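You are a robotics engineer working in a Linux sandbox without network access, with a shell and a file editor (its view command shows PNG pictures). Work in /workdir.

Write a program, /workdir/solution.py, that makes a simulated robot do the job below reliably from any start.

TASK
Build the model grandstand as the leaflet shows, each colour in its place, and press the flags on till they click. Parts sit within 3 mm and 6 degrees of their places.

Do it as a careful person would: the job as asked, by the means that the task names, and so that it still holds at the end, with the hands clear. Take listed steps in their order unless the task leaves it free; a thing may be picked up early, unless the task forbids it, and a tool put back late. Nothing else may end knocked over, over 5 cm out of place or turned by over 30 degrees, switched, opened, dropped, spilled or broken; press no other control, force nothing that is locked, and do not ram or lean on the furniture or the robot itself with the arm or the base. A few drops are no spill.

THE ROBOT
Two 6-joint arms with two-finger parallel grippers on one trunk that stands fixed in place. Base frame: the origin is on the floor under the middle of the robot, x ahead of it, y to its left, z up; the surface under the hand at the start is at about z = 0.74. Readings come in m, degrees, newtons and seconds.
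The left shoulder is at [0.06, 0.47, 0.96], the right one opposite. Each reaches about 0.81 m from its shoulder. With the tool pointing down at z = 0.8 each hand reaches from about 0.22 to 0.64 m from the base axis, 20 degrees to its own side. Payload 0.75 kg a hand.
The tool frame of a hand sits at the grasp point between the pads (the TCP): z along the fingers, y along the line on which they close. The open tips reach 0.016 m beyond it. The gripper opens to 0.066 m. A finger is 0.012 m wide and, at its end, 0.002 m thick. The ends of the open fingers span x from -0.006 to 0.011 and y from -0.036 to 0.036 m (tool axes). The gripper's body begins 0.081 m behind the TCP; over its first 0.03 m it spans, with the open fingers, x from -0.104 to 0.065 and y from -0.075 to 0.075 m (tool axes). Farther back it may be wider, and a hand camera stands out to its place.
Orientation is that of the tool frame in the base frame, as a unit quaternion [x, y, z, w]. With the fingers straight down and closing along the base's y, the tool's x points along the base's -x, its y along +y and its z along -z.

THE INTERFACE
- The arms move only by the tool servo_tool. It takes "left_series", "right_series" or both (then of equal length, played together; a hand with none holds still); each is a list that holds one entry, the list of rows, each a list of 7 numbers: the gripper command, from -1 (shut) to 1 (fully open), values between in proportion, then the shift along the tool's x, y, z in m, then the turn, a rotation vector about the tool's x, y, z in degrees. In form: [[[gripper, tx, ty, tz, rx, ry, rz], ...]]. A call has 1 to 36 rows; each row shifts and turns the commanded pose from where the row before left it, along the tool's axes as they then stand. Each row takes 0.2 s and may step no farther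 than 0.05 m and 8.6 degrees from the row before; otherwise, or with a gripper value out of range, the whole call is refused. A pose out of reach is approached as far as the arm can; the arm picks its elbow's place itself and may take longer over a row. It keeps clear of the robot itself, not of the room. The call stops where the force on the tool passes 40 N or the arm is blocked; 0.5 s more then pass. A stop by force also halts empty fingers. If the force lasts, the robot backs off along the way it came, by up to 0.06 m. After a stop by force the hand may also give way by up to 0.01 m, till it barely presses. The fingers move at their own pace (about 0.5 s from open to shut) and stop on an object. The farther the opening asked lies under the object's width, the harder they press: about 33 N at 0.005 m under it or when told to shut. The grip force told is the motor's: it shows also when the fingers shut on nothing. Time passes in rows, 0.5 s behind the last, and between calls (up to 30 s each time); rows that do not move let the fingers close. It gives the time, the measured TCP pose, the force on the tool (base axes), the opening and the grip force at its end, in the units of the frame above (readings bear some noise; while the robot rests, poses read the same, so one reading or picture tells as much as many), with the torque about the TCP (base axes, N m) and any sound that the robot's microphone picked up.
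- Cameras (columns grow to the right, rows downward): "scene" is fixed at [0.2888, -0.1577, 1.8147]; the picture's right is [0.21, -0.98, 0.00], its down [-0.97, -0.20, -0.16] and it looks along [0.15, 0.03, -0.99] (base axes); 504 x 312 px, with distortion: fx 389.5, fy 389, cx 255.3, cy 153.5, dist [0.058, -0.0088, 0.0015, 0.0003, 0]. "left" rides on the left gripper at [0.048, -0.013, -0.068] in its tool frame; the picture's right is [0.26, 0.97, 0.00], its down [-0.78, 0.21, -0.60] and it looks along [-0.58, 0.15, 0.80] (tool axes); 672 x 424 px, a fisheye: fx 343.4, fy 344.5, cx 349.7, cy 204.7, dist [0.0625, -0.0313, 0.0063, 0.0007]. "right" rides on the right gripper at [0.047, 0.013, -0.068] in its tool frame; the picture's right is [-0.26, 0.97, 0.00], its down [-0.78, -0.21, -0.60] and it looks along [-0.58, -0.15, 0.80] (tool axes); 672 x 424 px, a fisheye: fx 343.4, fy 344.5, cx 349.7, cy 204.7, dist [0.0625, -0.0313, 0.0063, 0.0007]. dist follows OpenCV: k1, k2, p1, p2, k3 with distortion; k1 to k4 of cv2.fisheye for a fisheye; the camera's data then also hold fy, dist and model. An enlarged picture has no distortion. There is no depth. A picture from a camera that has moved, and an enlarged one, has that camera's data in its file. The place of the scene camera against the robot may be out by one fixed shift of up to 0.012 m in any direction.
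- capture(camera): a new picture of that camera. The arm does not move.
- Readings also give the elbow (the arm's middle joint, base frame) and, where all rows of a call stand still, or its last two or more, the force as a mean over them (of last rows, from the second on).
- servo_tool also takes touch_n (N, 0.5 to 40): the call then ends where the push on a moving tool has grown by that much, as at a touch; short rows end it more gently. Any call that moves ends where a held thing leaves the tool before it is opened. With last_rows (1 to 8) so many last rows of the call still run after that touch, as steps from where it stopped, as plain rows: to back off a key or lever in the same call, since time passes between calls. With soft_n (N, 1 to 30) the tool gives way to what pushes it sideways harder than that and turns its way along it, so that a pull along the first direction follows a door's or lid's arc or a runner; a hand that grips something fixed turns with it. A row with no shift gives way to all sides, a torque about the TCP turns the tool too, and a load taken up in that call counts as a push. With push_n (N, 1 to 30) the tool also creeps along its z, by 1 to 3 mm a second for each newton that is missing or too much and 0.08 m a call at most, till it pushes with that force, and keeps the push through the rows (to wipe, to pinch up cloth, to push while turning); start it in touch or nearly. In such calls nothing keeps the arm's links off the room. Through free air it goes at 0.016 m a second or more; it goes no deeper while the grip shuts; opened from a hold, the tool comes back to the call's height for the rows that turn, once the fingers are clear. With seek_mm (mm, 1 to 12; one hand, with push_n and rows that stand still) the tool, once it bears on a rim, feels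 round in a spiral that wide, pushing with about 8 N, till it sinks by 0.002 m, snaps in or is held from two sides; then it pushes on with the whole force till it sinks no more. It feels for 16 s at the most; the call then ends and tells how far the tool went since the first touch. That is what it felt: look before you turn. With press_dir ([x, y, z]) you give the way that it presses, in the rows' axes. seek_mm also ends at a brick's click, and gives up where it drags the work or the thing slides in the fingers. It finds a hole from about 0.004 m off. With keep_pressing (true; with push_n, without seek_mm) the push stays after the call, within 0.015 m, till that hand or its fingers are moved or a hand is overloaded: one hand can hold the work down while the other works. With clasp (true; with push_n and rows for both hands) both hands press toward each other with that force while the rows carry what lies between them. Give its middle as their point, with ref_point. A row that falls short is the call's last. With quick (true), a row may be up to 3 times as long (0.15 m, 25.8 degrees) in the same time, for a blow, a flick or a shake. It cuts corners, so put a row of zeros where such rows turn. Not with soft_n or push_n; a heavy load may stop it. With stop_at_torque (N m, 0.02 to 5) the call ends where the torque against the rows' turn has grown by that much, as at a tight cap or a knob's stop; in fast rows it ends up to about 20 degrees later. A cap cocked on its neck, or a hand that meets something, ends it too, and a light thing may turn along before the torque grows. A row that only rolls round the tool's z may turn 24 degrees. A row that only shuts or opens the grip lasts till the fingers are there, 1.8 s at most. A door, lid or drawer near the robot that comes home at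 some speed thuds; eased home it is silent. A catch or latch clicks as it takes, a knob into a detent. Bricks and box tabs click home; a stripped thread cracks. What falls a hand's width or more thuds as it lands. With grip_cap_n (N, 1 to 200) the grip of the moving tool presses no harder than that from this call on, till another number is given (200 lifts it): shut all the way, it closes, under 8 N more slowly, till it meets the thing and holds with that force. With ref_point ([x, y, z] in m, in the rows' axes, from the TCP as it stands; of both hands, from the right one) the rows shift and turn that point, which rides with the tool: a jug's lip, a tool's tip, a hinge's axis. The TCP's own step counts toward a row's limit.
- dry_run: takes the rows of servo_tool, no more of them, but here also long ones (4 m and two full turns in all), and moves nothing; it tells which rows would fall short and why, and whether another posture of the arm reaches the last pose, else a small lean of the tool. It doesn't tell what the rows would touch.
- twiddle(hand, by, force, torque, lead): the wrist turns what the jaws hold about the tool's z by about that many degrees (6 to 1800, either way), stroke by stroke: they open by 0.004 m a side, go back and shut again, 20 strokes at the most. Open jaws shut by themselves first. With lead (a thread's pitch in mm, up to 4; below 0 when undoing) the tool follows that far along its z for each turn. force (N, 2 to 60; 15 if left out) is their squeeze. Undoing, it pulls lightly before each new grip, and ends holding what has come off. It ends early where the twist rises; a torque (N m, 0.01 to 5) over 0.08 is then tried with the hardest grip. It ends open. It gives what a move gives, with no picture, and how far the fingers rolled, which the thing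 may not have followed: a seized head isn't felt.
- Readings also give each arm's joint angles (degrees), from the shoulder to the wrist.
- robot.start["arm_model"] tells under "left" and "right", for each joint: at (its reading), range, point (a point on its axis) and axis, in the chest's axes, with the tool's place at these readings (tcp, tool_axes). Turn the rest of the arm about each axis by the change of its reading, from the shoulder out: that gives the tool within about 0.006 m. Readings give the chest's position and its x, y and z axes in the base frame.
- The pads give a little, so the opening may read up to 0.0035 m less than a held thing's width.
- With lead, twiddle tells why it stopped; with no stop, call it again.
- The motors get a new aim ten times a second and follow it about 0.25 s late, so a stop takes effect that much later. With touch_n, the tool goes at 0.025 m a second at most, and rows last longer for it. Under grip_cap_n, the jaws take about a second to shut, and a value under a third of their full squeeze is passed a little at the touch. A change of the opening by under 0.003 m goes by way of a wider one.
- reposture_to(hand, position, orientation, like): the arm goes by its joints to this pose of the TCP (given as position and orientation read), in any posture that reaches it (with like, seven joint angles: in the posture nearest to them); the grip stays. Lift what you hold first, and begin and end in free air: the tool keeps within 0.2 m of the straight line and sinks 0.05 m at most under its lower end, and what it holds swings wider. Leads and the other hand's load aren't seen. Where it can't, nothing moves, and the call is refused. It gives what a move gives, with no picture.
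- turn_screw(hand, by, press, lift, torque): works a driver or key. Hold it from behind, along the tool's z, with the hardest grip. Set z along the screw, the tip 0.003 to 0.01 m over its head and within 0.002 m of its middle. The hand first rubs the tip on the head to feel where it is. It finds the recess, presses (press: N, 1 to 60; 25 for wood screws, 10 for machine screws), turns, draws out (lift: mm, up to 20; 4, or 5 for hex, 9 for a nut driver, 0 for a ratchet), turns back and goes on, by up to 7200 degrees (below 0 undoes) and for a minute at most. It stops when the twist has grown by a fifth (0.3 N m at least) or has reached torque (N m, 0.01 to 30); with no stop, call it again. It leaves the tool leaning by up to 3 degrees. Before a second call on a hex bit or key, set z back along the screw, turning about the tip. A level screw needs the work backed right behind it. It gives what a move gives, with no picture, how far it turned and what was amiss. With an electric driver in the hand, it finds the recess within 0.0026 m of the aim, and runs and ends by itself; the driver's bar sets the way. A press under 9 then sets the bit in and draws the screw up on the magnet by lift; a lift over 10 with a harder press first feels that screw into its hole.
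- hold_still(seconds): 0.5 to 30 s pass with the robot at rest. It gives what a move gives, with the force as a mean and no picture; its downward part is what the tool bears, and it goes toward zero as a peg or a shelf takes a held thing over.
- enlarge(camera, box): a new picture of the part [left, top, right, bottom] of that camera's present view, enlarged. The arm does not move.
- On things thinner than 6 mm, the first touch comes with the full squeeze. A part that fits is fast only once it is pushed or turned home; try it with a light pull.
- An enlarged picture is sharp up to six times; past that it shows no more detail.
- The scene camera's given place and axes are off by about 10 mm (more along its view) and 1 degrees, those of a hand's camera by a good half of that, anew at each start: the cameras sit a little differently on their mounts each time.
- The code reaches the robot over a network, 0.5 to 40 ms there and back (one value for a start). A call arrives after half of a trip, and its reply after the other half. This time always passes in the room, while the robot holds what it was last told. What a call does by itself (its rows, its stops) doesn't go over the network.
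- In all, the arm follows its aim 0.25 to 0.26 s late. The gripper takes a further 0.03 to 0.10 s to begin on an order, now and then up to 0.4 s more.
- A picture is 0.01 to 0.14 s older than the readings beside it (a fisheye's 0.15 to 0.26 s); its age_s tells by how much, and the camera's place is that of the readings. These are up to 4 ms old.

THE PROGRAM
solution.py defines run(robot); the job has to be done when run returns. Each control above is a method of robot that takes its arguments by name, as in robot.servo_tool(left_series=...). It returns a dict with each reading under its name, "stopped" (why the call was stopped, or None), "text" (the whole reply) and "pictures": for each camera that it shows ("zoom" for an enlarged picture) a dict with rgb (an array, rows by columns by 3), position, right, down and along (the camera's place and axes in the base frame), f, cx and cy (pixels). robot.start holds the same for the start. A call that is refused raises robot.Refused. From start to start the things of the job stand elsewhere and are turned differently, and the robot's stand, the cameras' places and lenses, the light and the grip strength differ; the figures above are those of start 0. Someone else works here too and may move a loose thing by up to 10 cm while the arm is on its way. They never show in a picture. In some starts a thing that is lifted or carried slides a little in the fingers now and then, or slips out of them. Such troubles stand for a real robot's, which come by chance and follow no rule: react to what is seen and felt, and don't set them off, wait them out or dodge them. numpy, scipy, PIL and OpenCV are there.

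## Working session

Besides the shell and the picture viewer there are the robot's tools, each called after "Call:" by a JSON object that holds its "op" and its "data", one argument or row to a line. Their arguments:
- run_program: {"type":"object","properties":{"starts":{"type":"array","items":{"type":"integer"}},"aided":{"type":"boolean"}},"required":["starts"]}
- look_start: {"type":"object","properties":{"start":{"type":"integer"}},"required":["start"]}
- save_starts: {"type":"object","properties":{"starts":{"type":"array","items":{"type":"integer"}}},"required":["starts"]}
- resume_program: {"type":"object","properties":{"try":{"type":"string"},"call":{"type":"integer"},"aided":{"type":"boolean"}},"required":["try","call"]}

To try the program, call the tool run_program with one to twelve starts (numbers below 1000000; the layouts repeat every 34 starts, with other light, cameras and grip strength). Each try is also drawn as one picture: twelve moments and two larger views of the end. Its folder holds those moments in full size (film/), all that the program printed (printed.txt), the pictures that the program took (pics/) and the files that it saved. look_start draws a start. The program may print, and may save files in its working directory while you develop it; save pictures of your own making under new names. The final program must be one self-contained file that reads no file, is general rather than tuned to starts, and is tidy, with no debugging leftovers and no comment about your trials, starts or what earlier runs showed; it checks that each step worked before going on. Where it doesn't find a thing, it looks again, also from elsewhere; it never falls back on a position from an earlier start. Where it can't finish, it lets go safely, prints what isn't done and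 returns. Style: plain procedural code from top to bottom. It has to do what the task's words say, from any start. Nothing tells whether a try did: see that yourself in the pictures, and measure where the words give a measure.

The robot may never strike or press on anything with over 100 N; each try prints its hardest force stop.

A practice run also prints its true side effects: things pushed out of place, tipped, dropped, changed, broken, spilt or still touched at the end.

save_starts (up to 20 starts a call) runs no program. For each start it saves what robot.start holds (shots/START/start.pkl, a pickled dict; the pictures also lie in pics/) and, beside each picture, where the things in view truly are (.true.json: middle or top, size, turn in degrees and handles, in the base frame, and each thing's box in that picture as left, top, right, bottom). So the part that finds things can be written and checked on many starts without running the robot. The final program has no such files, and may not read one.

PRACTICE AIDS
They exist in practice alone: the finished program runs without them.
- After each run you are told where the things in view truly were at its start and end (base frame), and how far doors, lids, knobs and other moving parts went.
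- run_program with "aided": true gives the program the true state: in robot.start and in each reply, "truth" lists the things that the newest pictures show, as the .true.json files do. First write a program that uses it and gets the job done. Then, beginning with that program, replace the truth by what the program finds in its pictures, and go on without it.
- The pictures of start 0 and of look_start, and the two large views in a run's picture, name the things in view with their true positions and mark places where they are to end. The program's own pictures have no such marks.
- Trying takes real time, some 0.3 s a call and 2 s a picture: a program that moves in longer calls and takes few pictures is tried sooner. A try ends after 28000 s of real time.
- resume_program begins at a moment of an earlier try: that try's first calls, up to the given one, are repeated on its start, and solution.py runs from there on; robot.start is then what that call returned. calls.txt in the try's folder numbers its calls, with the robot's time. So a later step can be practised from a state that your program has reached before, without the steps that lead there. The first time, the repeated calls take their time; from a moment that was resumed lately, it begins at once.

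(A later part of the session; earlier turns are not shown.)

```bash
cd /workdir && awk '$1>=225 && $1<=275' runs/038_start161/log.txt | cut -c1-220; echo ------; awk '$1>=815' runs/038_start163/log.txt | cut -c1-220
```

```text
 226  350.2   fit 225 L base plate score 0.95 n 212 strain 0.3 d [ 0.06 -0.08 -0.04 -0.03  0.1  -0.09] sd [0.08 0.09 0.09 0.07 0.18 0.06]
 226  350.2   fit 225 L kit score 0.00 n 0 strain 0.0 d [0. 0. 0. 0. 0. 0.] sd [0.26 0.27 0.11 0.08 0.18 0.09]
 226  350.2   fit 226 R base plate score 0.79 n 158 strain 0.1 d [-0.   -0.09 -0.01 -0.   -0.01 -0.01] sd [0.13 0.09 0.08 0.03 0.04 0.05]
 226  350.2   fit 226 R kit score 0.97 n 13 strain 0.0 d [ 0.01  0.    0.    0.   -0.   -0.  ] sd [0.2  0.22 0.09 0.03 0.04 0.06]
 226  350.2   fit 225 L white row score 0.78 n 500 strain 0.0 d [-0.05  0.    0.04 -0.05  0.08  0.  ] sd [0.07 0.07 0.24 0.18 0.27 0.04]
 226  350.2   fit 226 R white row score 0.83 n 500 strain 1.2 d [ 0.1   0.16 -0.01 -0.02 -0.08 -0.01] sd [0.15 0.06 0.07 0.05 0.25 0.08]
 226  350.2    off white row [ 0.31 -0.51  2.91 -0.39 -0.35  0.08]
 226  350.2    off white row [ 0.31 -0.51  2.91 -0.39 -0.35  0.08]
 226  350.2    off white row [ 0.31 -0.51  2.91 -0.39 -0.35  0.08]
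 227  352.1    drive l 3 CONTACT miss [ 0.78 -1.08  2.43] 0.55 F [ 4.7 -2.9  3.3] w 23.0
 229  352.1   fit 228 L base plate score 0.95 n 210 strain 0.8 d [ 0.26  0.41  0.01 -0.02  0.05  0.14] sd [0.08 0.09 0.09 0.07 0.18 0.06]
 229  352.1   fit 228 L kit score 0.00 n 0 strain 0.0 d [0. 0. 0. 0. 0. 0.] sd [0.29 0.3  0.11 0.07 0.18 0.09]
 229  352.1   fit 229 R base plate score 0.71 n 115 strain 0.4 d [ 0.01 -0.13 -0.06 -0.01 -0.   -0.01] sd [0.12 0.08 0.07 0.03 0.05 0.05]
 229  352.1   fit 229 R kit score 0.97 n 13 strain 0.1 d [ 0.02  0.    0.    0.01 -0.   -0.01] sd [0.21 0.25 0.08 0.03 0.04 0.06]
 229  352.1   fit 228 L white row score 0.77 n 500 strain 0.0 d [-0.03 -0.02 -0.    0.01  0.13  0.01] sd [0.08 0.07 0.24 0.19 0.28 0.04]
 229  352.1   fit 229 R white row score 0.85 n 500 strain 1.0 d [ 0.16  0.08 -0.05  0.02 -0.1  -0.02] sd [0.15 0.05 0.07 0.05 0.26 0.08]
 229  352.1    off white row [ 0.79 -1.57  0.52 -0.26 -0.38  0.12]
 229  352.1    off white row [ 0.79 -1.57  0.52 -0.26 -0.38  0.12]
 230  354.0    drive l 3 CONTACT miss [ 0.55 -1.46  4.01] 0.78 F [-6.7  6.5  5.3] w 23.0
 232  354.0   fit 231 L base plate score 0.95 n 209 strain 0.2 d [-0.07  0.02  0.05 -0.02  0.08 -0.05] sd [0.08 0.09 0.09 0.07 0.17 0.06]
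 232  354.0   fit 231 L kit score 0.00 n 0 strain 0.0 d [0. 0. 0. 0. 0. 0.] sd [0.32 0.33 0.1  0.07 0.17 0.1 ]
 232  354.0   fit 232 R base plate score 0.73 n 115 strain 0.1 d [-0.03 -0.06  0.02  0.   -0.01 -0.  ] sd [0.12 0.08 0.07 0.03 0.05 0.05]
 232  354.0   fit 232 R kit score 0.97 n 14 strain 0.0 d [ 0.    0.   -0.    0.   -0.   -0.01] sd [0.22 0.27 0.08 0.03 0.04 0.06]
 232  354.0   fit 231 L white row score 0.75 n 498 strain 0.5 d [-0.05  0.1  -0.1   0.69  0.14 -0.12] sd [0.08 0.07 0.24 0.19 0.28 0.04]
 232  354.0   fit 232 R white row score 0.87 n 500 strain 1.4 d [ 0.1   0.12 -0.02  0.04 -0.18 -0.01] sd [0.14 0.05 0.07 0.05 0.25 0.08]
 232  354.0    off white row [ 0.64 -1.57  0.16 -0.03 -0.2  -0.01]
 232  354.0    off white row [ 0.64 -1.57  0.16 -0.03 -0.2  -0.01]
 232  354.0    off white row [ 0.64 -1.57  0.16 -0.03 -0.2  -0.01]
 233  355.5    drive l 1 CONTACT miss [-0.2  -1.04 -0.16] 0.40 F [ 10.9 -11.1  -0.4] w 23.0
 234  356.5    fingers l 44.0 -> 44.0
 235  358.6    drive l 6 free miss [ 2.19  0.61 -0.79] 0.54 F [ 12.8 -11.5  -4.5] w 44.0
 237  358.6   fit 236 L base plate score 0.95 n 336 strain 0.2 d [-0.3   0.07 -0.22  0.05  0.02  0.02] sd [0.07 0.1  0.12 0.1  0.18 0.05]
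 237  358.6   fit 236 L kit score 0.00 n 7 strain 0.0 d [0. 0. 0. 0. 0. 0.] sd [0.27 0.3  0.13 0.1  0.18 0.09]
 237  358.6   fit 237 R base plate score 0.63 n 105 strain 0.5 d [-0.09  0.08  0.11  0.   -0.01  0.02] sd [0.14 0.08 0.08 0.04 0.06 0.05]
 237  358.6   fit 237 R kit score 0.91 n 12 strain 0.0 d [-0.   -0.   -0.    0.    0.   -0.01] sd [0.25 0.28 0.09 0.03 0.05 0.07]
 237  358.6   fit 236 L white row score 0.78 n 493 strain 9.7 d [-1.94  0.36  2.74  0.41  0.65 -0.54] sd [0.09 0.07 0.3  0.3  0.31 0.06]
 237  358.6   fit 237 R white row score 0.87 n 500 strain 3.3 d [ 0.13  0.14  0.45 -0.27 -0.27  0.02] sd [0.14 0.06 0.07 0.05 0.26 0.08]
 237  358.6    off white row [-0.72 -0.37  0.11 -0.02 -0.01 -0.07]
 237  358.6 STEP blue row
 237  358.6 PLAN blue row left 5.4 pad [ 0.  14.4 10. ] w 24.0 tilt 30 az -89 build  
 238  364.6    drive r 20 free miss [-1.22 -0.18  1.77] 0.45 F [5.9 1.9 0.8] w 65.8
 238  364.6    fingers l 44.0 -> 44.0
 239  368.8    drive l 16 free miss [1.58 0.54 1.88] 0.53 F [ 9.7 -1.5 -4.5] w 44.0
 240  368.8   fit 240 L kit score 0.97 n 59 strain 0.2 d [ 0.34  0.57 -0.29  0.11 -0.09 -0.01] sd [1.59 0.48 0.88 0.18 0.24 0.18]
 240  368.8   fit 240 L base plate score 0.00 n 0 strain 0.0 d [0. 0. 0. 0. 0. 0.] sd [1.61 0.56 0.88 0.18 0.24 0.19]
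 240  368.8   fit 240 L blue row score 0.65 n 500 strain 2.0 d [ 0.35 -0.46  0.09  0.14  0.17 -0.06] sd [0.13 0.11 0.24 0.2  0.46 0.07]
 241  370.2    drive l 2 free miss [-0.73  0.63 -1.41] 0.49 F [-6.9  1.9  3.6] w 44.0
 242  372.4    drive l 6 free miss [ 0.35 -0.03 -0.43] 0.24 F [-4.9  1.2  3.2] w 44.0
 243  372.4   fit 243 L base plate score 0.00 n 0 strain 0.0 d [ 0. -0.  0.  0.  0.  0.] sd [1.84 1.16 1.84 0.28 0.28 0.28]
 243  372.4   fit 243 L kit score 0.00 n 0 strain 0.0 d [0. 0. 0. 0. 0. 0.] sd [1.83 1.12 1.84 0.28 0.28 0.27]
 243  372.4   fit 243 L blue row score 0.76 n 332 strain 0.6 d [-0.05  0.19  0.69 -0.04  0.18  0.04] sd [0.06 0.07 0.19 0.27 0.22 0.06]
 244  373.5    fingers l 0.0 -> 23.0
 245  375.4    drive l 5 CONTACT miss [1.05 0.32 1.33] 0.47 F [ 8.1 -2.5 -7.5] w 23.0
 246  375.4   fit 246 L kit score 0.99 n 20 strain 0.5 d [ 0.58  0.13 -0.19  0.02 -0.18  0.04] sd [1.31 0.7  1.7  0.25 0.19 0.18]
 246  375.4   fit 246 L base plate score 0.00 n 0 strain 0.0 d [0. 0. 0. 0. 0. 0.] sd [1.57 0.99 1.89 0.31 0.31 0.25]
 246  375.4   fit 246 L blue row score 0.68 n 500 strain 0.6 d [-0.14  0.31  0.25 -0.12  0.69  0.25] sd [0.12 0.08 0.3  0.26 0.41 0.05]
 246  375.4 PLAN blue row left 2.9 pad [ 0.08 14.4   9.56] w 24.0 tilt 30 az -87 build  
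 247  377.9 REPLY left stopped in row 9 (left hand): the held thing left the tool; the commanded pose is now the measured one stopped in row 9 (left hand): the held thing left the tool; the commanded pose is now the meas
 247  377.9 TROUBLE the left arm was stopped: stopped in row 9 (left hand): the held thing left the tool; the commanded pose is now the measured one
 248  379.1    drive l 1 CONTACT miss [ 0.82 -0.73  8.28] 1.08 F [ 3.2 -1.3 -5.4] w 0.0
 249  380.0    fingers l 44.0 -> 43.4
 250  382.2    drive l 6 free miss [ 1.43 -1.71 16.48] 2.48 F [ 2.6 -2.2 -4.9] w 43.4
 250  382.2 STEP blue row
 251  386.4    drive l 16 free miss [-2.68 -0.4   5.42] 2.38 F [ 6.3 -2.2  2.4] w 43.4
 251  386.4 hunting blue row [476.27 182.63 867.07]
 252  389.7    drive l 11 free miss [-0.13  1.53 11.08] 1.31 F [-6.5  2.6 -0.7] w 43.4
 253  390.7    fingers l 66.0 -> 65.9
 254  390.7   fit 254 L base plate score 0.80 n 226 strain 0.3 d [ 0.63 -0.37 -0.2  -0.07 -0.13 -0.06] sd [0.66 0.78 1.49 0.26 0.3  0.18]
 254  390.7   fit 254 L kit score 0.97 n 137 strain 0.4 d [-0.18  0.29  0.29  0.12  0.05  0.  ] sd [0.44 0.22 0.6  0.12 0.14 0.06]
 255  390.7   fit 255 L base plate score 0.77 n 323 strain 2.4 d [-0.1   0.21 -0.03 -0.02 -0.06  0.  ] sd [0.22 0.19 0.47 0.1  0.11 0.07]
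 255  390.7   fit 255 L kit score 0.97 n 102 strain 2.2 d [-0.06  0.12 -0.02  0.04 -0.03  0.02] sd [0.3  0.15 0.38 0.07 0.1  0.04]
 256  394.4    drive l 12 free miss [0.31 0.4  9.3 ] 1.95 F [-5.  13.8 -1.2] w 65.9
 256  394.4    fingers l 66.0 -> 65.9
 257  394.4   fit 257 L kit score 0.95 n 153 strain 0.2 d [ 1.03  0.1   0.12  0.04 -0.19  0.1 ] sd [0.74 0.85 0.54 0.11 0.11 0.12]
 257  394.4   fit 257 L base plate score 0.96 n 47 strain 1.3 d [ 0.05  0.84  0.19 -0.07 -0.03  0.01] sd [0.59 0.15 0.47 0.08 0.09 0.12]
 258  394.4   fit 258 L kit score 0.96 n 123 strain 4.2 d [ 0.23  0.05 -0.22  0.1   0.    0.05] sd [0.53 0.22 0.37 0.05 0.06 0.08]
 258  394.4   fit 258 L base plate score 0.98 n 61 strain 0.5 d [-0.    0.08 -0.   -0.   -0.01  0.01] sd [0.39 0.11 0.32 0.05 0.06 0.06]
 259  404.1    drive l 21 free miss [-0.83 -0.08 10.74] 1.27 F [-13.4   1.1  -1.3] w 65.9
 259  404.1    fingers l 66.0 -> 65.9
 260  404.1   fit 260 L kit score 0.74 n 365 strain 0.4 d [ 0.95 -0.02 -0.27  0.05  0.04  0.26] sd [0.32 0.31 0.54 0.06 0.18 0.05]
 260  404.1   fit 260 L base plate score 0.72 n 295 strain 3.9 d [-0.21 -0.41  0.94  0.05 -0.26 -0.05] sd [0.27 0.24 0.27 0.06 0.1  0.07]
 261  404.1   fit 261 L base plate score 0.69 n 462 strain 4.4 d [-0.29  0.13 -0.21 -0.02  0.05 -0.02] sd [0.19 0.23 0.24 0.05 0.08 0.06]
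 261  404.1   fit 261 L kit score 0.73 n 413 strain 5.8 d [-0.32 -0.05 -0.2   0.04 -0.01 -0.12] sd [0.14 0.2  0.2  0.03 0.07 0.03]
 262  414.0    drive l 12 free miss [ 3.96 -1.94  8.45] 2.02 F [ 7.1  2.3 -8. ] w 65.9
 262  414.0    fingers l 66.0 -> 65.9
 263  414.0   fit 263 L base plate score 0.80 n 500 strain 0.2 d [ 0.19  0.35  1.1  -0.09 -0.08  0.02] sd [0.18 0.96 0.47 0.15 0.22 0.11]
 263  414.0   fit 263 L kit score 0.68 n 500 strain 0.4 d [-0.02 -0.07 -0.17  0.05  0.04 -0.04] sd [0.18 0.29 0.2  0.05 0.12 0.05]
 264  414.0   fit 264 L base plate score 0.78 n 500 strain 5.2 d [-0.33  0.01 -0.01 -0.01 -0.07  0.  ] sd [0.1  0.3  0.17 0.05 0.1  0.05]
 264  414.0   fit 264 L kit score 0.70 n 500 strain 3.4 d [-0.13  0.05 -0.    0.01  0.05 -0.07] sd [0.13 0.21 0.13 0.03 0.07 0.03]
 264  414.0 HUNT blue row True [-32.9  291.27  -6.11  -3.71  90.43   3.71]
 264  414.0 PLAN blue row NONE
 264  414.0 PLAN blue row NONE
 264  414.0 TROUBLE no hand can bring the blue row to its place
 264  414.0 STEP blue row
 265  431.1    drive l 22 free miss [-0.11  1.81 -0.5 ] 1.01 F [ 1.  -0.1 -5.7] w 65.9
 265  431.1 hunting blue row [449.93 264.73 757.72]
 266  434.0    drive l 9 free miss [ 0.98  2.63 -0.87] 0.15 F [-7.9  1.3 -1.7] w 65.9
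 266  434.0    fingers l 66.0 -> 65.9
 267  434.0   fit 267 L base plate score 0.79 n 170 strain 0.0 d [ 0.07  0.16 -0.17 -0.01 -0.04 -0.03] sd [0.8  1.11 1.47 0.25 0.33 0.23]
 267  434.0   fit 267 L kit score 0.97 n 133 strain 0.4 d [ 0.03 -0.08 -0.13  0.11  0.08  0.01] sd [0.29 0.14 0.41 0.09 0.14 0.04]
 268  434.0   fit 268 L base plate score 0.76 n 205 strain 2.0 d [-0.03  0.09 -0.26  0.01 -0.08  0.01] sd [0.2  0.19 0.35 0.09 0.13 0.06]
 268  434.0   fit 268 L kit score 0.95 n 119 strain 10.2 d [-0.16  0.28  0.35  0.02  0.04  0.02] sd [0.22 0.09 0.28 0.06 0.1  0.03]
 269  438.0    drive l 13 free miss [-0.61 -1.34  4.18] 1.56 F [-8.  11.8 -1.9] w 65.9
 269  438.0    fingers l 66.0 -> 65.9
 270  438.0   fit 270 L kit score 0.97 n 134 strain 0.1 d [ 0.57  0.21 -0.09  0.   -0.11  0.01] sd [1.18 0.71 0.75 0.13 0.12 0.16]
 270  438.0   fit 270 L base plate score 0.94 n 73 strain 0.7 d [ 0.25  0.51 -0.07 -0.02  0.    0.03] sd [0.71 0.11 0.62 0.09 0.08 0.12]
 271  438.0   fit 271 L kit score 0.97 n 119 strain 8.6 d [-0.44 -0.07  0.29  0.06 -0.04 -0.01] sd [0.54 0.16 0.43 0.06 0.05 0.08]
 271  438.0   fit 271 L base plate score 0.99 n 22 strain 0.1 d [ 0.01 -0.02 -0.02  0.    0.    0.  ] sd [0.47 0.07 0.39 0.06 0.06 0.08]
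 271  438.0 HUNT blue row True [-32.51 291.52  -6.09  -3.63  90.3    3.64]
 271  438.0 PLAN blue row NONE
 271  438.0 PLAN blue row NONE
 271  438.0 TROUBLE no hand can bring the blue row to its place
 271  438.0 STEP yellow figure
 271  438.0 PLAN yellow figure right 2.2 pad [ 0.5   0.   14.35] w 15.0 tilt 0 az 49 build  
 272  450.4    drive l 15 free miss [1.74 0.33 0.77] 1.30 F [ 4.5 -2.8  4.3] w 65.9
 273  451.3    fingers r 35.0 -> 34.9
 274  457.3    drive r 25 free miss [-0.78  0.2  -0.36] 0.38 F [1.6 0.1 5.1] w 34.9
 275  457.3   fit 275 R kit score 0.57 n 295 strain 0.8 d [ 0.8  -0.25  4.11  0.36 -0.24 -0.  ] sd [1.21 0.33 1.64 0.27 0.21 0.18]
 275  457.3   fit 275 R base plate score 0.00 n 0 strain 0.0 d [ 0. -0.  0.  0.  0.  0.] sd [1.2  0.36 1.64 0.27 0.21 0.18]
 275  457.3   fit 275 R red row score 0.00 n 0 strain 0.0 d [0. 0. 0. 0. 0. 0.] sd [1.18 0.36 1.71 0.57 0.54 0.53]
 275  457.3   fit 275 R kit score 0.58 n 291 strain 0.7 d [-2.09 -0.9   7.1   0.72  0.28  0.33] sd [1.44 0.37 2.01 0.33 0.26 0.22]
 275  457.3   fit 275 R kit score 0.58 n 291 strain 0.7 d [-2.09 -0.9   7.1   0.72  0.28  0.33] sd [1.44 0.37 2.01 0.33 0.26 0.22]
 275  457.3   fit 275 R yellow figure score 0.76 n 176 strain 0.4 d [ 0.11 -0.13  0.4  -0.13 -0.15  0.01] sd [0.18 0.1  0.47 0.21 0.32 0.37]
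------
 815 1289.9    fingers r 66.0 -> 65.9
 817 1289.9   fit 816 L kit score 0.63 n 478 strain 0.1 d [ 0.06  0.34  0.37 -0.01 -0.03  0.08] sd [0.86 0.76 0.59 0.07 0.12 0.1 ]
 817 1289.9   fit 816 L base plate score 0.58 n 287 strain 2.1 d [ 0.47 -0.67 -0.23  0.03 -0.02 -0.08] sd [0.18 0.12 0.14 0.05 0.07 0.06]
 817 1289.9   fit 816 L kit score 0.63 n 477 strain 0.0 d [-0.17  0.49  0.5  -0.01 -0.02  0.09] sd [1.08 0.99 0.75 0.07 0.13 0.11]
 817 1289.9   fit 816 L base plate score 0.58 n 286 strain 2.2 d [ 0.71 -0.83 -0.36  0.03 -0.03 -0.1 ] sd [0.18 0.13 0.14 0.05 0.08 0.07]
 817 1289.9   fit 816 L base plate score 0.57 n 294 strain 0.0 d [ 0.48 -0.4   0.15  0.06 -0.    0.02] sd [0.21 0.13 0.17 0.1  0.17 0.12]
 817 1289.9   fit 816 L kit score 0.62 n 476 strain 1.2 d [ 0.1   0.18  0.01 -0.03 -0.04  0.05] sd [0.29 0.28 0.15 0.05 0.08 0.07]
 817 1289.9   fit 816 L kit score 0.63 n 476 strain 0.0 d [-0.14  0.48  0.48 -0.01 -0.02  0.09] sd [1.09 0.99 0.75 0.07 0.13 0.11]
 817 1289.9   fit 816 L base plate score 0.57 n 284 strain 0.2 d [ 0.66 -0.81 -0.32 -0.01 -0.03 -0.16] sd [0.19 0.13 0.15 0.06 0.09 0.08]
 817 1289.9   fit 816 L base plate score 0.57 n 293 strain 0.0 d [ 0.47 -0.4   0.15  0.06  0.    0.02] sd [0.21 0.13 0.17 0.1  0.16 0.12]
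 817 1289.9   fit 816 L kit score 0.62 n 478 strain 0.3 d [ 0.12  0.02  0.04 -0.06 -0.06  0.12] sd [0.55 0.42 0.16 0.05 0.09 0.1 ]
 817 1289.9   fit 817 R base plate score 0.50 n 420 strain 0.2 d [ 0.88 -0.42  0.28 -0.05 -0.08 -0.16] sd [0.25 0.37 0.25 0.08 0.1  0.07]
 817 1289.9   fit 817 R kit score 0.96 n 62 strain 0.8 d [-0.1  -0.14  0.06 -0.05  0.    0.03] sd [0.31 0.39 0.21 0.02 0.05 0.06]
 817 1289.9   fit 817 R base plate score 0.50 n 422 strain 0.0 d [ 0.86 -0.48  0.3  -0.07 -0.08 -0.18] sd [0.25 0.4  0.26 0.08 0.1  0.08]
 817 1289.9   fit 817 R kit score 0.96 n 62 strain 0.7 d [-0.11 -0.11  0.06 -0.03  0.    0.04] sd [0.32 0.4  0.22 0.02 0.05 0.06]
 817 1289.9   fit 817 R kit score 0.96 n 64 strain 0.0 d [ 0.88 -0.46  0.35 -0.1  -0.08 -0.08] sd [3.45 4.9  1.54 0.18 0.11 0.37]
 817 1289.9   fit 817 R base plate score 0.50 n 473 strain 0.7 d [-0.15 -0.24  0.08  0.    0.   -0.08] sd [0.24 0.35 0.23 0.04 0.05 0.06]
 817 1289.9   fit 817 R base plate score 0.50 n 422 strain 0.0 d [ 0.88 -0.45  0.29 -0.06 -0.09 -0.17] sd [0.25 0.39 0.25 0.08 0.1  0.08]
 817 1289.9   fit 817 R kit score 0.96 n 62 strain 0.1 d [ 0.39 -0.61  0.   -0.02  0.02  0.04] sd [0.68 2.22 0.26 0.06 0.06 0.14]
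 817 1289.9   fit 817 R kit score 0.96 n 64 strain 0.0 d [ 0.88 -0.46  0.35 -0.1  -0.08 -0.08] sd [3.45 4.9  1.54 0.18 0.11 0.37]
 817 1289.9   fit 817 R base plate score 0.51 n 470 strain 0.0 d [-0.04 -0.07 -0.04  0.02  0.01 -0.1 ] sd [0.24 0.39 0.26 0.06 0.07 0.07]
< truncated lines 146-205 >
...2  0.45 -0.17 -0.01  0.09 -0.07]
 818 1295.6    drive l 4 free miss [-0.61  0.52  1.05] 0.80 F [-5.9 15.8  0.3] w 65.9
 818 1295.6    fingers l 66.0 -> 65.9
 819 1298.6    drive r 9 free miss [-0.21 -0.82 -2.37] 0.33 F [-7.3 -0.9  1.4] w 65.9
 819 1298.6    fingers r 66.0 -> 65.9
 821 1298.6   fit 820 L kit score 0.64 n 52 strain 0.1 d [-0.02  0.3   0.05 -0.03 -0.01  0.04] sd [1.29 0.8  0.79 0.1  0.21 0.19]
 821 1298.6   fit 820 L base plate score 0.00 n 8 strain 0.0 d [0. 0. 0. 0. 0. 0.] sd [1.29 0.8  0.79 0.1  0.21 0.19]
 821 1298.6   fit 821 R base plate score 0.27 n 78 strain 3.1 d [-0.09  2.08  3.38  0.55 -0.02  0.3 ] sd [0.1  1.11 0.53 0.24 0.32 0.07]
 821 1298.6   fit 821 R kit score 0.90 n 14 strain 0.1 d [-0.46 -0.06 -0.1  -0.04  0.04  0.1 ] sd [1.15 1.7  0.96 0.15 0.28 0.3 ]
 821 1298.6   fit 821 R base plate score 0.44 n 48 strain 0.1 d [-0.62  0.85 -0.9   0.04  0.31 -0.1 ] sd [0.08 1.47 0.65 0.17 0.62 0.1 ]
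 821 1298.6   fit 821 R base plate score 0.44 n 48 strain 0.1 d [-0.61  0.91 -0.91  0.04  0.28 -0.1 ] sd [0.08 1.53 0.7  0.18 0.66 0.1 ]
 821 1298.6   fit 820 L blue row score 0.36 n 485 strain 0.2 d [ 1.16 -0.56  0.01 -0.1  -0.59 -0.29] sd [0.27 0.15 0.17 0.14 0.84 0.28]
 821 1298.6   fit 821 R blue row score 0.49 n 269 strain 0.9 d [ 0.4  -1.14  0.97 -0.18  0.13  0.07] sd [0.33 0.66 0.52 0.32 0.45 0.22]
 821 1298.6   fit 820 L blue row score 0.37 n 484 strain 0.1 d [ 1.31 -0.57  0.21 -0.13 -1.57 -0.27] sd [0.29 0.15 0.17 0.14 1.   0.29]
 821 1298.6   fit 821 R blue row score 0.49 n 267 strain 0.3 d [ 0.32 -1.31  1.14 -0.14  0.11  0.08] sd [0.37 0.7  0.58 0.36 0.47 0.25]
 821 1298.6   fit 821 R blue row score 0.49 n 267 strain 0.3 d [ 0.31 -1.29  1.15 -0.13  0.11  0.08] sd [0.37 0.7  0.59 0.36 0.47 0.25]
 821 1298.6   fit 820 L blue row score 0.35 n 499 strain 1.2 d [ 0.76  0.6  -1.09 -0.03 -0.18 -0.37] sd [0.25 0.15 0.14 0.12 0.6  0.27]
 822 1300.8    drive l 2 free miss [1.34 0.17 2.9 ] 0.34 F [ 2.3 -7.   0.9] w 65.9
 822 1300.8    fingers l 66.0 -> 65.9
 823 1302.4    drive r 2 free miss [ 0.42 -0.71  0.09] 0.21 F [ 2.6  0.7 -5.7] w 65.9
 823 1302.4    fingers r 66.0 -> 65.9
 825 1302.4   fit 824 L kit score 0.65 n 44 strain 0.8 d [-0.18 -0.13  0.05  0.03  0.01 -0.11] sd [1.3  0.81 0.79 0.1  0.2  0.19]
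 825 1302.4   fit 824 L base plate score 0.00 n 6 strain 0.0 d [0. 0. 0. 0. 0. 0.] sd [4.95 4.34 0.79 0.1  0.21 1.02]
 825 1302.4   fit 825 R base plate score 0.29 n 68 strain 2.0 d [ 0.69 -0.32 -0.36 -0.08 -0.   -0.05] sd [0.14 0.96 0.53 0.15 0.45 0.08]
 825 1302.4   fit 825 R kit score 0.88 n 14 strain 1.0 d [ 1.87 -2.14 -0.1  -0.07 -0.22 -0.  ] sd [1.32 3.26 0.65 0.15 0.41 0.38]
 825 1302.4   fit 825 R base plate score 0.23 n 60 strain 0.2 d [ 0.11 -0.99 -0.04 -0.18 -0.01 -0.34] sd [0.32 3.92 1.   0.56 0.98 0.17]
 825 1302.4   fit 825 R base plate score 0.23 n 60 strain 0.1 d [ 0.   -1.19 -0.05 -0.13 -0.1  -0.4 ] sd [0.35 5.69 1.3  0.68 1.1  0.19]
 825 1302.4   fit 824 L blue row score 0.37 n 491 strain 0.2 d [ 1.35 -0.18 -0.13 -0.14 -0.55 -0.29] sd [0.26 0.15 0.15 0.13 0.79 0.27]
 825 1302.4   fit 825 R blue row score 0.49 n 265 strain 1.0 d [ 0.83 -0.7   0.7  -0.04  0.03  0.11] sd [0.34 0.63 0.55 0.34 0.45 0.23]
 825 1302.4   fit 824 L blue row score 0.38 n 482 strain 0.1 d [ 1.41 -0.18 -0.04 -0.16 -1.06 -0.3 ] sd [0.28 0.15 0.16 0.13 0.9  0.28]
 825 1302.4   fit 825 R blue row score 0.50 n 264 strain 0.2 d [ 0.8  -0.9   0.83 -0.03 -0.04  0.07] sd [0.39 0.68 0.63 0.38 0.48 0.25]
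 825 1302.4   fit 825 R blue row score 0.50 n 263 strain 0.2 d [ 0.8  -0.9   0.83 -0.03 -0.05  0.07] sd [0.39 0.68 0.64 0.39 0.47 0.25]
 825 1302.4   fit 824 L blue row score 0.37 n 490 strain 0.9 d [ 0.46  0.69 -0.94 -0.11 -0.21 -0.34] sd [0.24 0.14 0.14 0.12 0.56 0.26]
 826 1311.1    drive l 33 free miss [-0.77  1.34 -0.92] 0.43 F [-9.4  4.1  2.7] w 65.9
 826 1311.1    fingers l 66.0 -> 65.9
 828 1320.4    drive r 37 free miss [-2.95  0.3  -1.95] 0.96 F [-0.8 -4.5  2.5] w 65.9
 828 1320.4    fingers r 66.0 -> 65.9
 830 1320.4   fit 829 L base plate score 0.27 n 113 strain 0.1 d [-0.72  0.25  0.03 -0.1  -0.06  0.18] sd [0.11 0.52 0.37 0.15 0.31 0.1 ]
 830 1320.4   fit 829 L kit score 0.91 n 13 strain 0.1 d [-0.03 -0.18  0.11 -0.08  0.06  0.08] sd [1.84 2.03 2.04 0.35 0.35 0.35]
 830 1320.4   fit 829 L base plate score 0.28 n 110 strain 0.1 d [-0.71  0.19 -0.02 -0.17 -0.19  0.17] sd [0.11 0.54 0.39 0.2  0.42 0.1 ]
 830 1320.4   fit 829 L base plate score 0.28 n 110 strain 0.1 d [-0.71  0.2  -0.01 -0.18 -0.22  0.18] sd [0.11 0.54 0.39 0.2  0.44 0.11]
 830 1320.4   fit 830 R kit score 0.64 n 244 strain 0.2 d [-0.92 -0.09 -0.84 -0.01  0.21 -0.02] sd [0.95 1.25 0.98 0.18 0.17 0.13]
 830 1320.4   fit 830 R base plate score 0.54 n 77 strain 0.2 d [-1.13  0.69  0.3   0.06 -0.04  0.24] sd [0.8  0.82 0.8  0.15 0.16 0.17]
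 830 1320.4   fit 830 R kit score 0.64 n 244 strain 0.0 d [-0.92 -0.03 -0.91 -0.05  0.24 -0.03] sd [1.71 2.52 1.87 0.24 0.21 0.17]
 830 1320.4   fit 830 R base plate score 0.54 n 77 strain 0.3 d [-1.55  1.05  0.74  0.12 -0.05  0.27] sd [1.08 1.09 1.07 0.18 0.17 0.19]
 830 1320.4   fit 830 R base plate score 0.56 n 74 strain 0.8 d [-0.94 -0.34 -0.75  0.09 -0.76  0.24] sd [1.03 1.09 1.07 0.23 0.48 0.22]
 830 1320.4   fit 830 R kit score 0.60 n 277 strain 3.0 d [-1.21 -0.42 -0.49 -0.1   0.82  0.02] sd [0.88 1.07 0.88 0.17 0.17 0.16]
 830 1320.4   fit 830 R kit score 0.64 n 244 strain 0.0 d [-0.9  -0.1  -0.98 -0.06  0.24 -0.02] sd [1.71 2.51 1.86 0.24 0.21 0.17]
 830 1320.4   fit 830 R base plate score 0.54 n 77 strain 0.4 d [-1.61  1.17  0.85  0.14 -0.06  0.26] sd [1.09 1.1  1.08 0.18 0.17 0.19]
 830 1320.4   fit 830 R base plate score 0.56 n 78 strain 0.6 d [-1.22 -0.02 -0.47  0.13 -0.74  0.28] sd [1.01 1.08 1.07 0.23 0.48 0.22]
 830 1320.4   fit 830 R kit score 0.60 n 277 strain 2.9 d [-1.89 -0.53 -0.55 -0.12  0.8   0.04] sd [0.88 1.07 0.88 0.17 0.17 0.16]
 830 1320.4   fit 829 L blue row score 0.56 n 271 strain 0.2 d [ 0.89  0.03 -0.02 -0.02  0.34 -0.21] sd [0.34 0.63 0.53 0.33 0.47 0.22]
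 830 1320.4   fit 830 R blue row score 0.31 n 278 strain 1.9 d [ 1.01 -0.62 -0.58 -0.03 -0.46  0.4 ] sd [0.7  0.34 0.31 0.13 0.52 0.26]
 830 1320.4   fit 829 L blue row score 0.56 n 271 strain 0.0 d [ 0.87  0.02  0.   -0.04  0.39 -0.23] sd [0.36 0.65 0.55 0.34 0.49 0.22]
 830 1320.4   fit 830 R blue row score 0.31 n 279 strain 1.4 d [ 0.96 -0.77 -0.72 -0.06 -0.54  0.3 ] sd [0.78 0.37 0.35 0.14 0.55 0.29]
 830 1320.4   fit 830 R blue row score 0.33 n 274 strain 0.1 d [ 0.78 -0.34 -0.23  0.06 -1.7   0.35] sd [1.34 0.61 0.6  0.23 0.79 0.5 ]
 830 1320.4   fit 829 L blue row score 0.56 n 271 strain 0.0 d [ 0.88  0.   -0.   -0.04  0.4  -0.23] sd [0.36 0.65 0.55 0.34 0.49 0.22]
 830 1320.4 NOT CONFIRMED blue row
 831 1323.6    drive l 4 free miss [-0.71  0.48 -2.83] 0.19 F [ 6.4 -2.9 -6.6] w 65.9
 831 1323.6    fingers l 66.0 -> 65.9
 832 1326.6    drive r 9 free miss [-0.66 -0.24 -0.03] 0.58 F [ 4.7 11.9 -5.2] w 65.9
 832 1326.6    fingers r 66.0 -> 65.9
 834 1326.6   fit 833 L kit score 0.75 n 392 strain 0.3 d [-0.36  0.2  -0.59 -0.01  0.13  0.07] sd [0.23 0.76 0.35 0.05 0.13 0.03]
 834 1326.6   fit 833 L red row score 0.56 n 227 strain 1.5 d [ 0.3  -0.24  0.12  0.03 -0.01 -0.2 ] sd [0.17 0.56 0.24 0.05 0.15 0.07]
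 834 1326.6   fit 833 L base plate score 0.49 n 92 strain 2.7 d [-0.2   0.55  0.18  0.02  0.02 -0.03] sd [0.11 0.45 0.21 0.04 0.09 0.05]
 834 1326.6   fit 833 L kit score 0.75 n 393 strain 0.0 d [-0.37  0.25 -0.6  -0.02  0.15  0.07] sd [0.25 0.91 0.4  0.05 0.14 0.03]
 834 1326.6   fit 833 L red row score 0.56 n 227 strain 1.6 d [ 0.34 -0.33  0.12  0.03 -0.02 -0.21] sd [0.18 0.6  0.26 0.05 0.15 0.07]
 834 1326.6   fit 833 L base plate score 0.49 n 92 strain 2.5 d [-0.21  0.61  0.21  0.03  0.02 -0.03] sd [0.11 0.47 0.22 0.04 0.1  0.05]
 834 1326.6   fit 833 L red row score 0.60 n 228 strain 0.4 d [-0.03 -0.19 -0.35  0.14  0.62 -0.16] sd [0.25 0.78 0.36 0.1  0.4  0.09]
 834 1326.6   fit 833 L base plate score 0.49 n 92 strain 0.6 d [-0.12  0.54  0.28  0.05 -0.14  0.02] sd [0.13 0.54 0.29 0.07 0.19 0.06]
 834 1326.6   fit 833 L kit score 0.72 n 412 strain 7.0 d [-0.16  0.04  0.08 -0.15 -0.29  0.21] sd [0.17 0.51 0.22 0.03 0.1  0.03]
 834 1326.6   fit 833 L base plate score 0.65 n 74 strain 2.2 d [ 0.32 -2.08 -0.18  0.06 -1.68 -0.16] sd [0.36 1.74 1.16 0.63 0.24 0.21]
 834 1326.6   fit 833 L kit score 0.49 n 191 strain 2.1 d [-0.11 -0.25 -0.62 -0.1   0.2   0.18] sd [0.28 0.87 0.44 0.07 0.18 0.04]
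 834 1326.6   fit 833 L red row score 0.16 n 219 strain 0.8 d [-0.06  0.5   0.29  0.02  0.01  0.01] sd [0.16 0.7  0.32 0.06 0.19 0.07]
 834 1326.6   fit 833 L kit score 0.75 n 393 strain 0.0 d [-0.37  0.26 -0.6  -0.02  0.15  0.07] sd [0.25 0.91 0.4  0.05 0.14 0.03]
 834 1326.6   fit 833 L red row score 0.56 n 228 strain 0.1 d [ 0.41 -0.51  0.04  0.01  0.01 -0.27] sd [0.19 0.62 0.26 0.06 0.15 0.08]
 834 1326.6   fit 833 L base plate score 0.50 n 91 strain 2.4 d [-0.24  0.7   0.24  0.03  0.   -0.  ] sd [0.12 0.48 0.23 0.04 0.1  0.05]
 834 1326.6   fit 833 L red row score 0.60 n 228 strain 0.3 d [-0.01 -0.28 -0.39  0.13  0.68 -0.17] sd [0.25 0.78 0.36 0.1  0.4  0.09]
 834 1326.6   fit 833 L base plate score 0.49 n 92 strain 0.7 d [-0.11  0.55  0.3   0.05 -0.17  0.03] sd [0.14 0.57 0.32 0.08 0.2  0.06]
 834 1326.6   fit 833 L kit score 0.71 n 412 strain 5.3 d [ 0.97 -0.42  0.11 -0.14 -0.31  0.2 ] sd [0.18 0.57 0.23 0.04 0.1  0.03]
 834 1326.6   fit 833 L base plate score 0.66 n 73 strain 1.9 d [ 0.28 -2.58 -0.08  0.21 -1.65 -0.11] sd [0.39 1.93 1.22 0.71 0.25 0.23]
 834 1326.6   fit 833 L kit score 0.45 n 240 strain 2.7 d [-0.38 -3.68 -0.87 -0.01  0.35  0.07] sd [0.29 0.82 0.44 0.07 0.16 0.04]
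 834 1326.6   fit 833 L red row score 0.16 n 219 strain 0.3 d [ 0.02  0.12 -0.07 -0.02  0.05 -0.  ] sd [0.16 0.7  0.32 0.07 0.18 0.07]
 834 1326.6   fit 834 R red row score 0.64 n 356 strain 0.3 d [ 0.24  0.34 -0.13 -0.09 -0.04  0.18] sd [0.52 0.08 0.22 0.13 0.28 0.27]
 834 1326.6   fit 834 R base plate score 0.54 n 12 strain 0.1 d [ 0.   -0.01  0.    0.02  0.01  0.03] sd [0.43 0.17 0.22 0.13 0.27 0.22]
 834 1326.6   fit 834 R kit score 0.00 n 6 strain 0.0 d [0. 0. 0. 0. 0. 0.] sd [0.57 0.41 0.23 0.14 0.28 0.28]
 834 1326.6   fit 833 L yellow figure score 0.46 n 237 strain 0.1 d [ 0.07  0.17  0.01  0.26 -0.1  -0.09] sd [0.23 0.83 0.31 0.7  0.36 0.66]
 834 1326.6   fit 834 R yellow figure score 0.61 n 296 strain 0.6 d [-0.2   0.21  0.11  0.36  0.05  0.35] sd [0.32 0.11 0.12 0.29 0.41 0.45]
 834 1326.6   fit 833 L yellow figure score 0.46 n 237 strain 0.0 d [-0.05  0.64  0.16  0.41 -0.13 -0.16] sd [0.33 1.27 0.47 0.77 0.4  0.74]
 834 1326.6   fit 834 R yellow figure score 0.62 n 296 strain 0.5 d [-0.09 -0.23 -0.04  0.34  0.1   0.2 ] sd [0.32 0.1  0.13 0.28 0.41 0.46]
 834 1326.6   fit 834 R yellow figure score 0.64 n 299 strain 0.3 d [-1.42  0.67  0.6   0.3  -1.18  0.53] sd [0.63 0.15 0.22 0.31 0.92 0.56]
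 834 1326.6   fit 833 L yellow figure score 0.46 n 235 strain 7.9 d [ 1.41 -0.14 -0.53  0.14  0.82 -0.23] sd [0.13 0.43 0.17 0.29 0.32 0.45]
 834 1326.6    off yellow figure [ 0.03  0.35  0.04  0.56 -0.08  0.13]
 835 1330.3    drive l 3 free miss [-0.13  1.32 -0.19] 0.71 F [-10.2   2.3   3.8] w 65.9
 835 1330.3    fingers l 66.0 -> 65.9
 836 1332.7    drive r 6 free miss [-1.1   0.4  -0.69] 0.24 F [ -3.1 -11.4   1.2] w 65.9
 836 1332.7    fingers r 66.0 -> 65.9
 838 1332.7   fit 837 L white row score 0.68 n 488 strain 0.7 d [-0.58 -0.72  0.16 -0.12  0.09 -0.02] sd [0.13 0.47 0.18 0.05 0.23 0.05]
 838 1332.7   fit 837 L kit score 0.75 n 13 strain 1.7 d [-0.06  0.31  0.01  0.05  0.   -0.03] sd [0.25 0.52 0.19 0.05 0.2  0.06]
 838 1332.7   fit 837 L base plate score 0.00 n 2 strain 0.0 d [0. 0. 0. 0. 0. 0.] sd [0.22 0.5  0.19 0.06 0.22 0.06]
 838 1332.7   fit 838 R white row score 0.76 n 315 strain 0.4 d [-0.11 -0.38 -0.12  0.02  0.21 -0.01] sd [0.3  0.08 0.11 0.11 0.22 0.26]
 838 1332.7   fit 838 R base plate score 0.00 n 0 strain 0.0 d [0. 0. 0. 0. 0. 0.] sd [0.37 0.15 0.13 0.12 0.22 0.26]
 838 1332.7   fit 838 R kit score 0.00 n 0 strain 0.0 d [0. 0. 0. 0. 0. 0.] sd [0.4  0.39 0.13 0.12 0.22 0.26]
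 838 1332.7   fit 837 L green figure score 0.52 n 237 strain 0.6 d [ 0.21 -0.06 -0.22  0.9   0.51  0.43] sd [0.2  0.72 0.26 0.79 0.37 0.73]
 838 1332.7   fit 838 R green figure score 0.55 n 290 strain 0.9 d [-0.22  0.61  0.26 -0.15 -0.13  0.29] sd [0.36 0.11 0.14 0.3  0.39 0.46]
 838 1332.7   fit 837 L green figure score 0.53 n 236 strain 0.3 d [ 0.45 -0.69 -0.6   1.85  0.7   1.37] sd [0.24 0.91 0.32 0.78 0.35 0.8 ]
 838 1332.7   fit 838 R green figure score 0.54 n 294 strain 2.6 d [-0.32  1.3   0.53 -0.73 -0.2  -0.06] sd [0.36 0.12 0.14 0.32 0.39 0.49]
 838 1332.7   fit 838 R green figure score 0.56 n 293 strain 0.2 d [-0.83  0.76  0.45  0.31 -0.27  0.89] sd [0.73 0.18 0.27 0.33 0.76 0.57]
 838 1332.7   fit 837 L green figure score 0.51 n 239 strain 1.4 d [ 0.92 -0.23 -0.38  0.08  0.17  0.02] sd [0.14 0.43 0.17 0.31 0.35 0.49]
 838 1332.7    off green figure [0.05 0.57 0.04 0.74 0.37 0.68]
 839 1336.1    drive l 8 free miss [-0.79  0.08 -0.79] 0.18 F [-14.3   8.4  -0.3] w 65.9
 839 1336.1    fingers l 66.0 -> 65.9
 840 1338.5    drive r 6 free miss [ 0.11 -0.09  0.23] 0.22 F [ 3.2 11.4 -3.7] w 65.9
 840 1338.5    fingers r 66.0 -> 65.9
 842 1338.5   fit 841 L base plate score 0.00 n 0 strain 0.0 d [0. 0. 0. 0. 0. 0.] sd [2.37 2.13 1.91 0.42 0.43 0.42]
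 842 1338.5   fit 841 L kit score 0.00 n 0 strain 0.0 d [0. 0. 0. 0. 0. 0.] sd [2.36 2.13 1.91 0.42 0.43 0.42]
 842 1338.5   fit 842 R base plate score 0.00 n 0 strain 0.0 d [0. 0. 0. 0. 0. 0.] sd [2.   2.2  1.91 0.42 0.42 0.43]
 842 1338.5   fit 842 R kit score 0.00 n 0 strain 0.0 d [0. 0. 0. 0. 0. 0.] sd [2.   2.2  1.91 0.42 0.42 0.42]
 842 1338.5   fit 841 L orange figure score 0.00 n 0 strain 0.0 d [0. 0. 0. 0. 0. 0.] sd [2.6  2.3  2.4  1.67 1.72 1.66]
 842 1338.5   fit 842 R orange figure score 0.57 n 131 strain 0.7 d [-1.71  0.4   0.45  0.12 -0.3  -0.06] sd [1.23 0.17 0.54 0.67 1.45 0.97]
 842 1338.5   fit 842 R orange figure score 0.58 n 134 strain 0.8 d [-2.85  0.12  1.2  -0.36 -1.77 -1.53] sd [1.44 0.07 0.67 0.56 2.62 0.5 ]
 842 1338.5    off orange figure [-0.38  0.07  0.12  0.11 -0.3  -0.04]
 842 1338.5    off yellow board [ 0.06  0.17  0.06 -0.03 -0.06 -0.01]
 842 1338.5    off green board [ 0.15  0.21 -0.02  0.05  0.18 -0.01]
 842 1338.5    off back left post [ 0.04 -0.17 -0.06  0.15  0.19  0.54]
 842 1338.5    off front left post [ 0.02 -0.15 -0.01  0.05 -0.02  0.15]
 842 1338.5    off back right post [-0.   -0.04  0.08 -0.04  0.04  0.1 ]
 842 1338.5    off front right post [ 0.1  -0.03  0.39  0.01  0.09  0.07]
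 842 1338.5    off roof [ 0.05 -0.64 -0.18 -0.06 -0.01 -0.03]
 843 1343.5    drive l 19 free miss [-0.63  0.72  0.44] 0.25 F [ 7.  -1.8  2.4] w 65.9
 844 1348.1    drive r 18 free miss [-0.02 -1.31  2.22] 0.55 F [6.  3.2 1.2] w 65.9
 844 1348.1 cpu 172 mem 356
```

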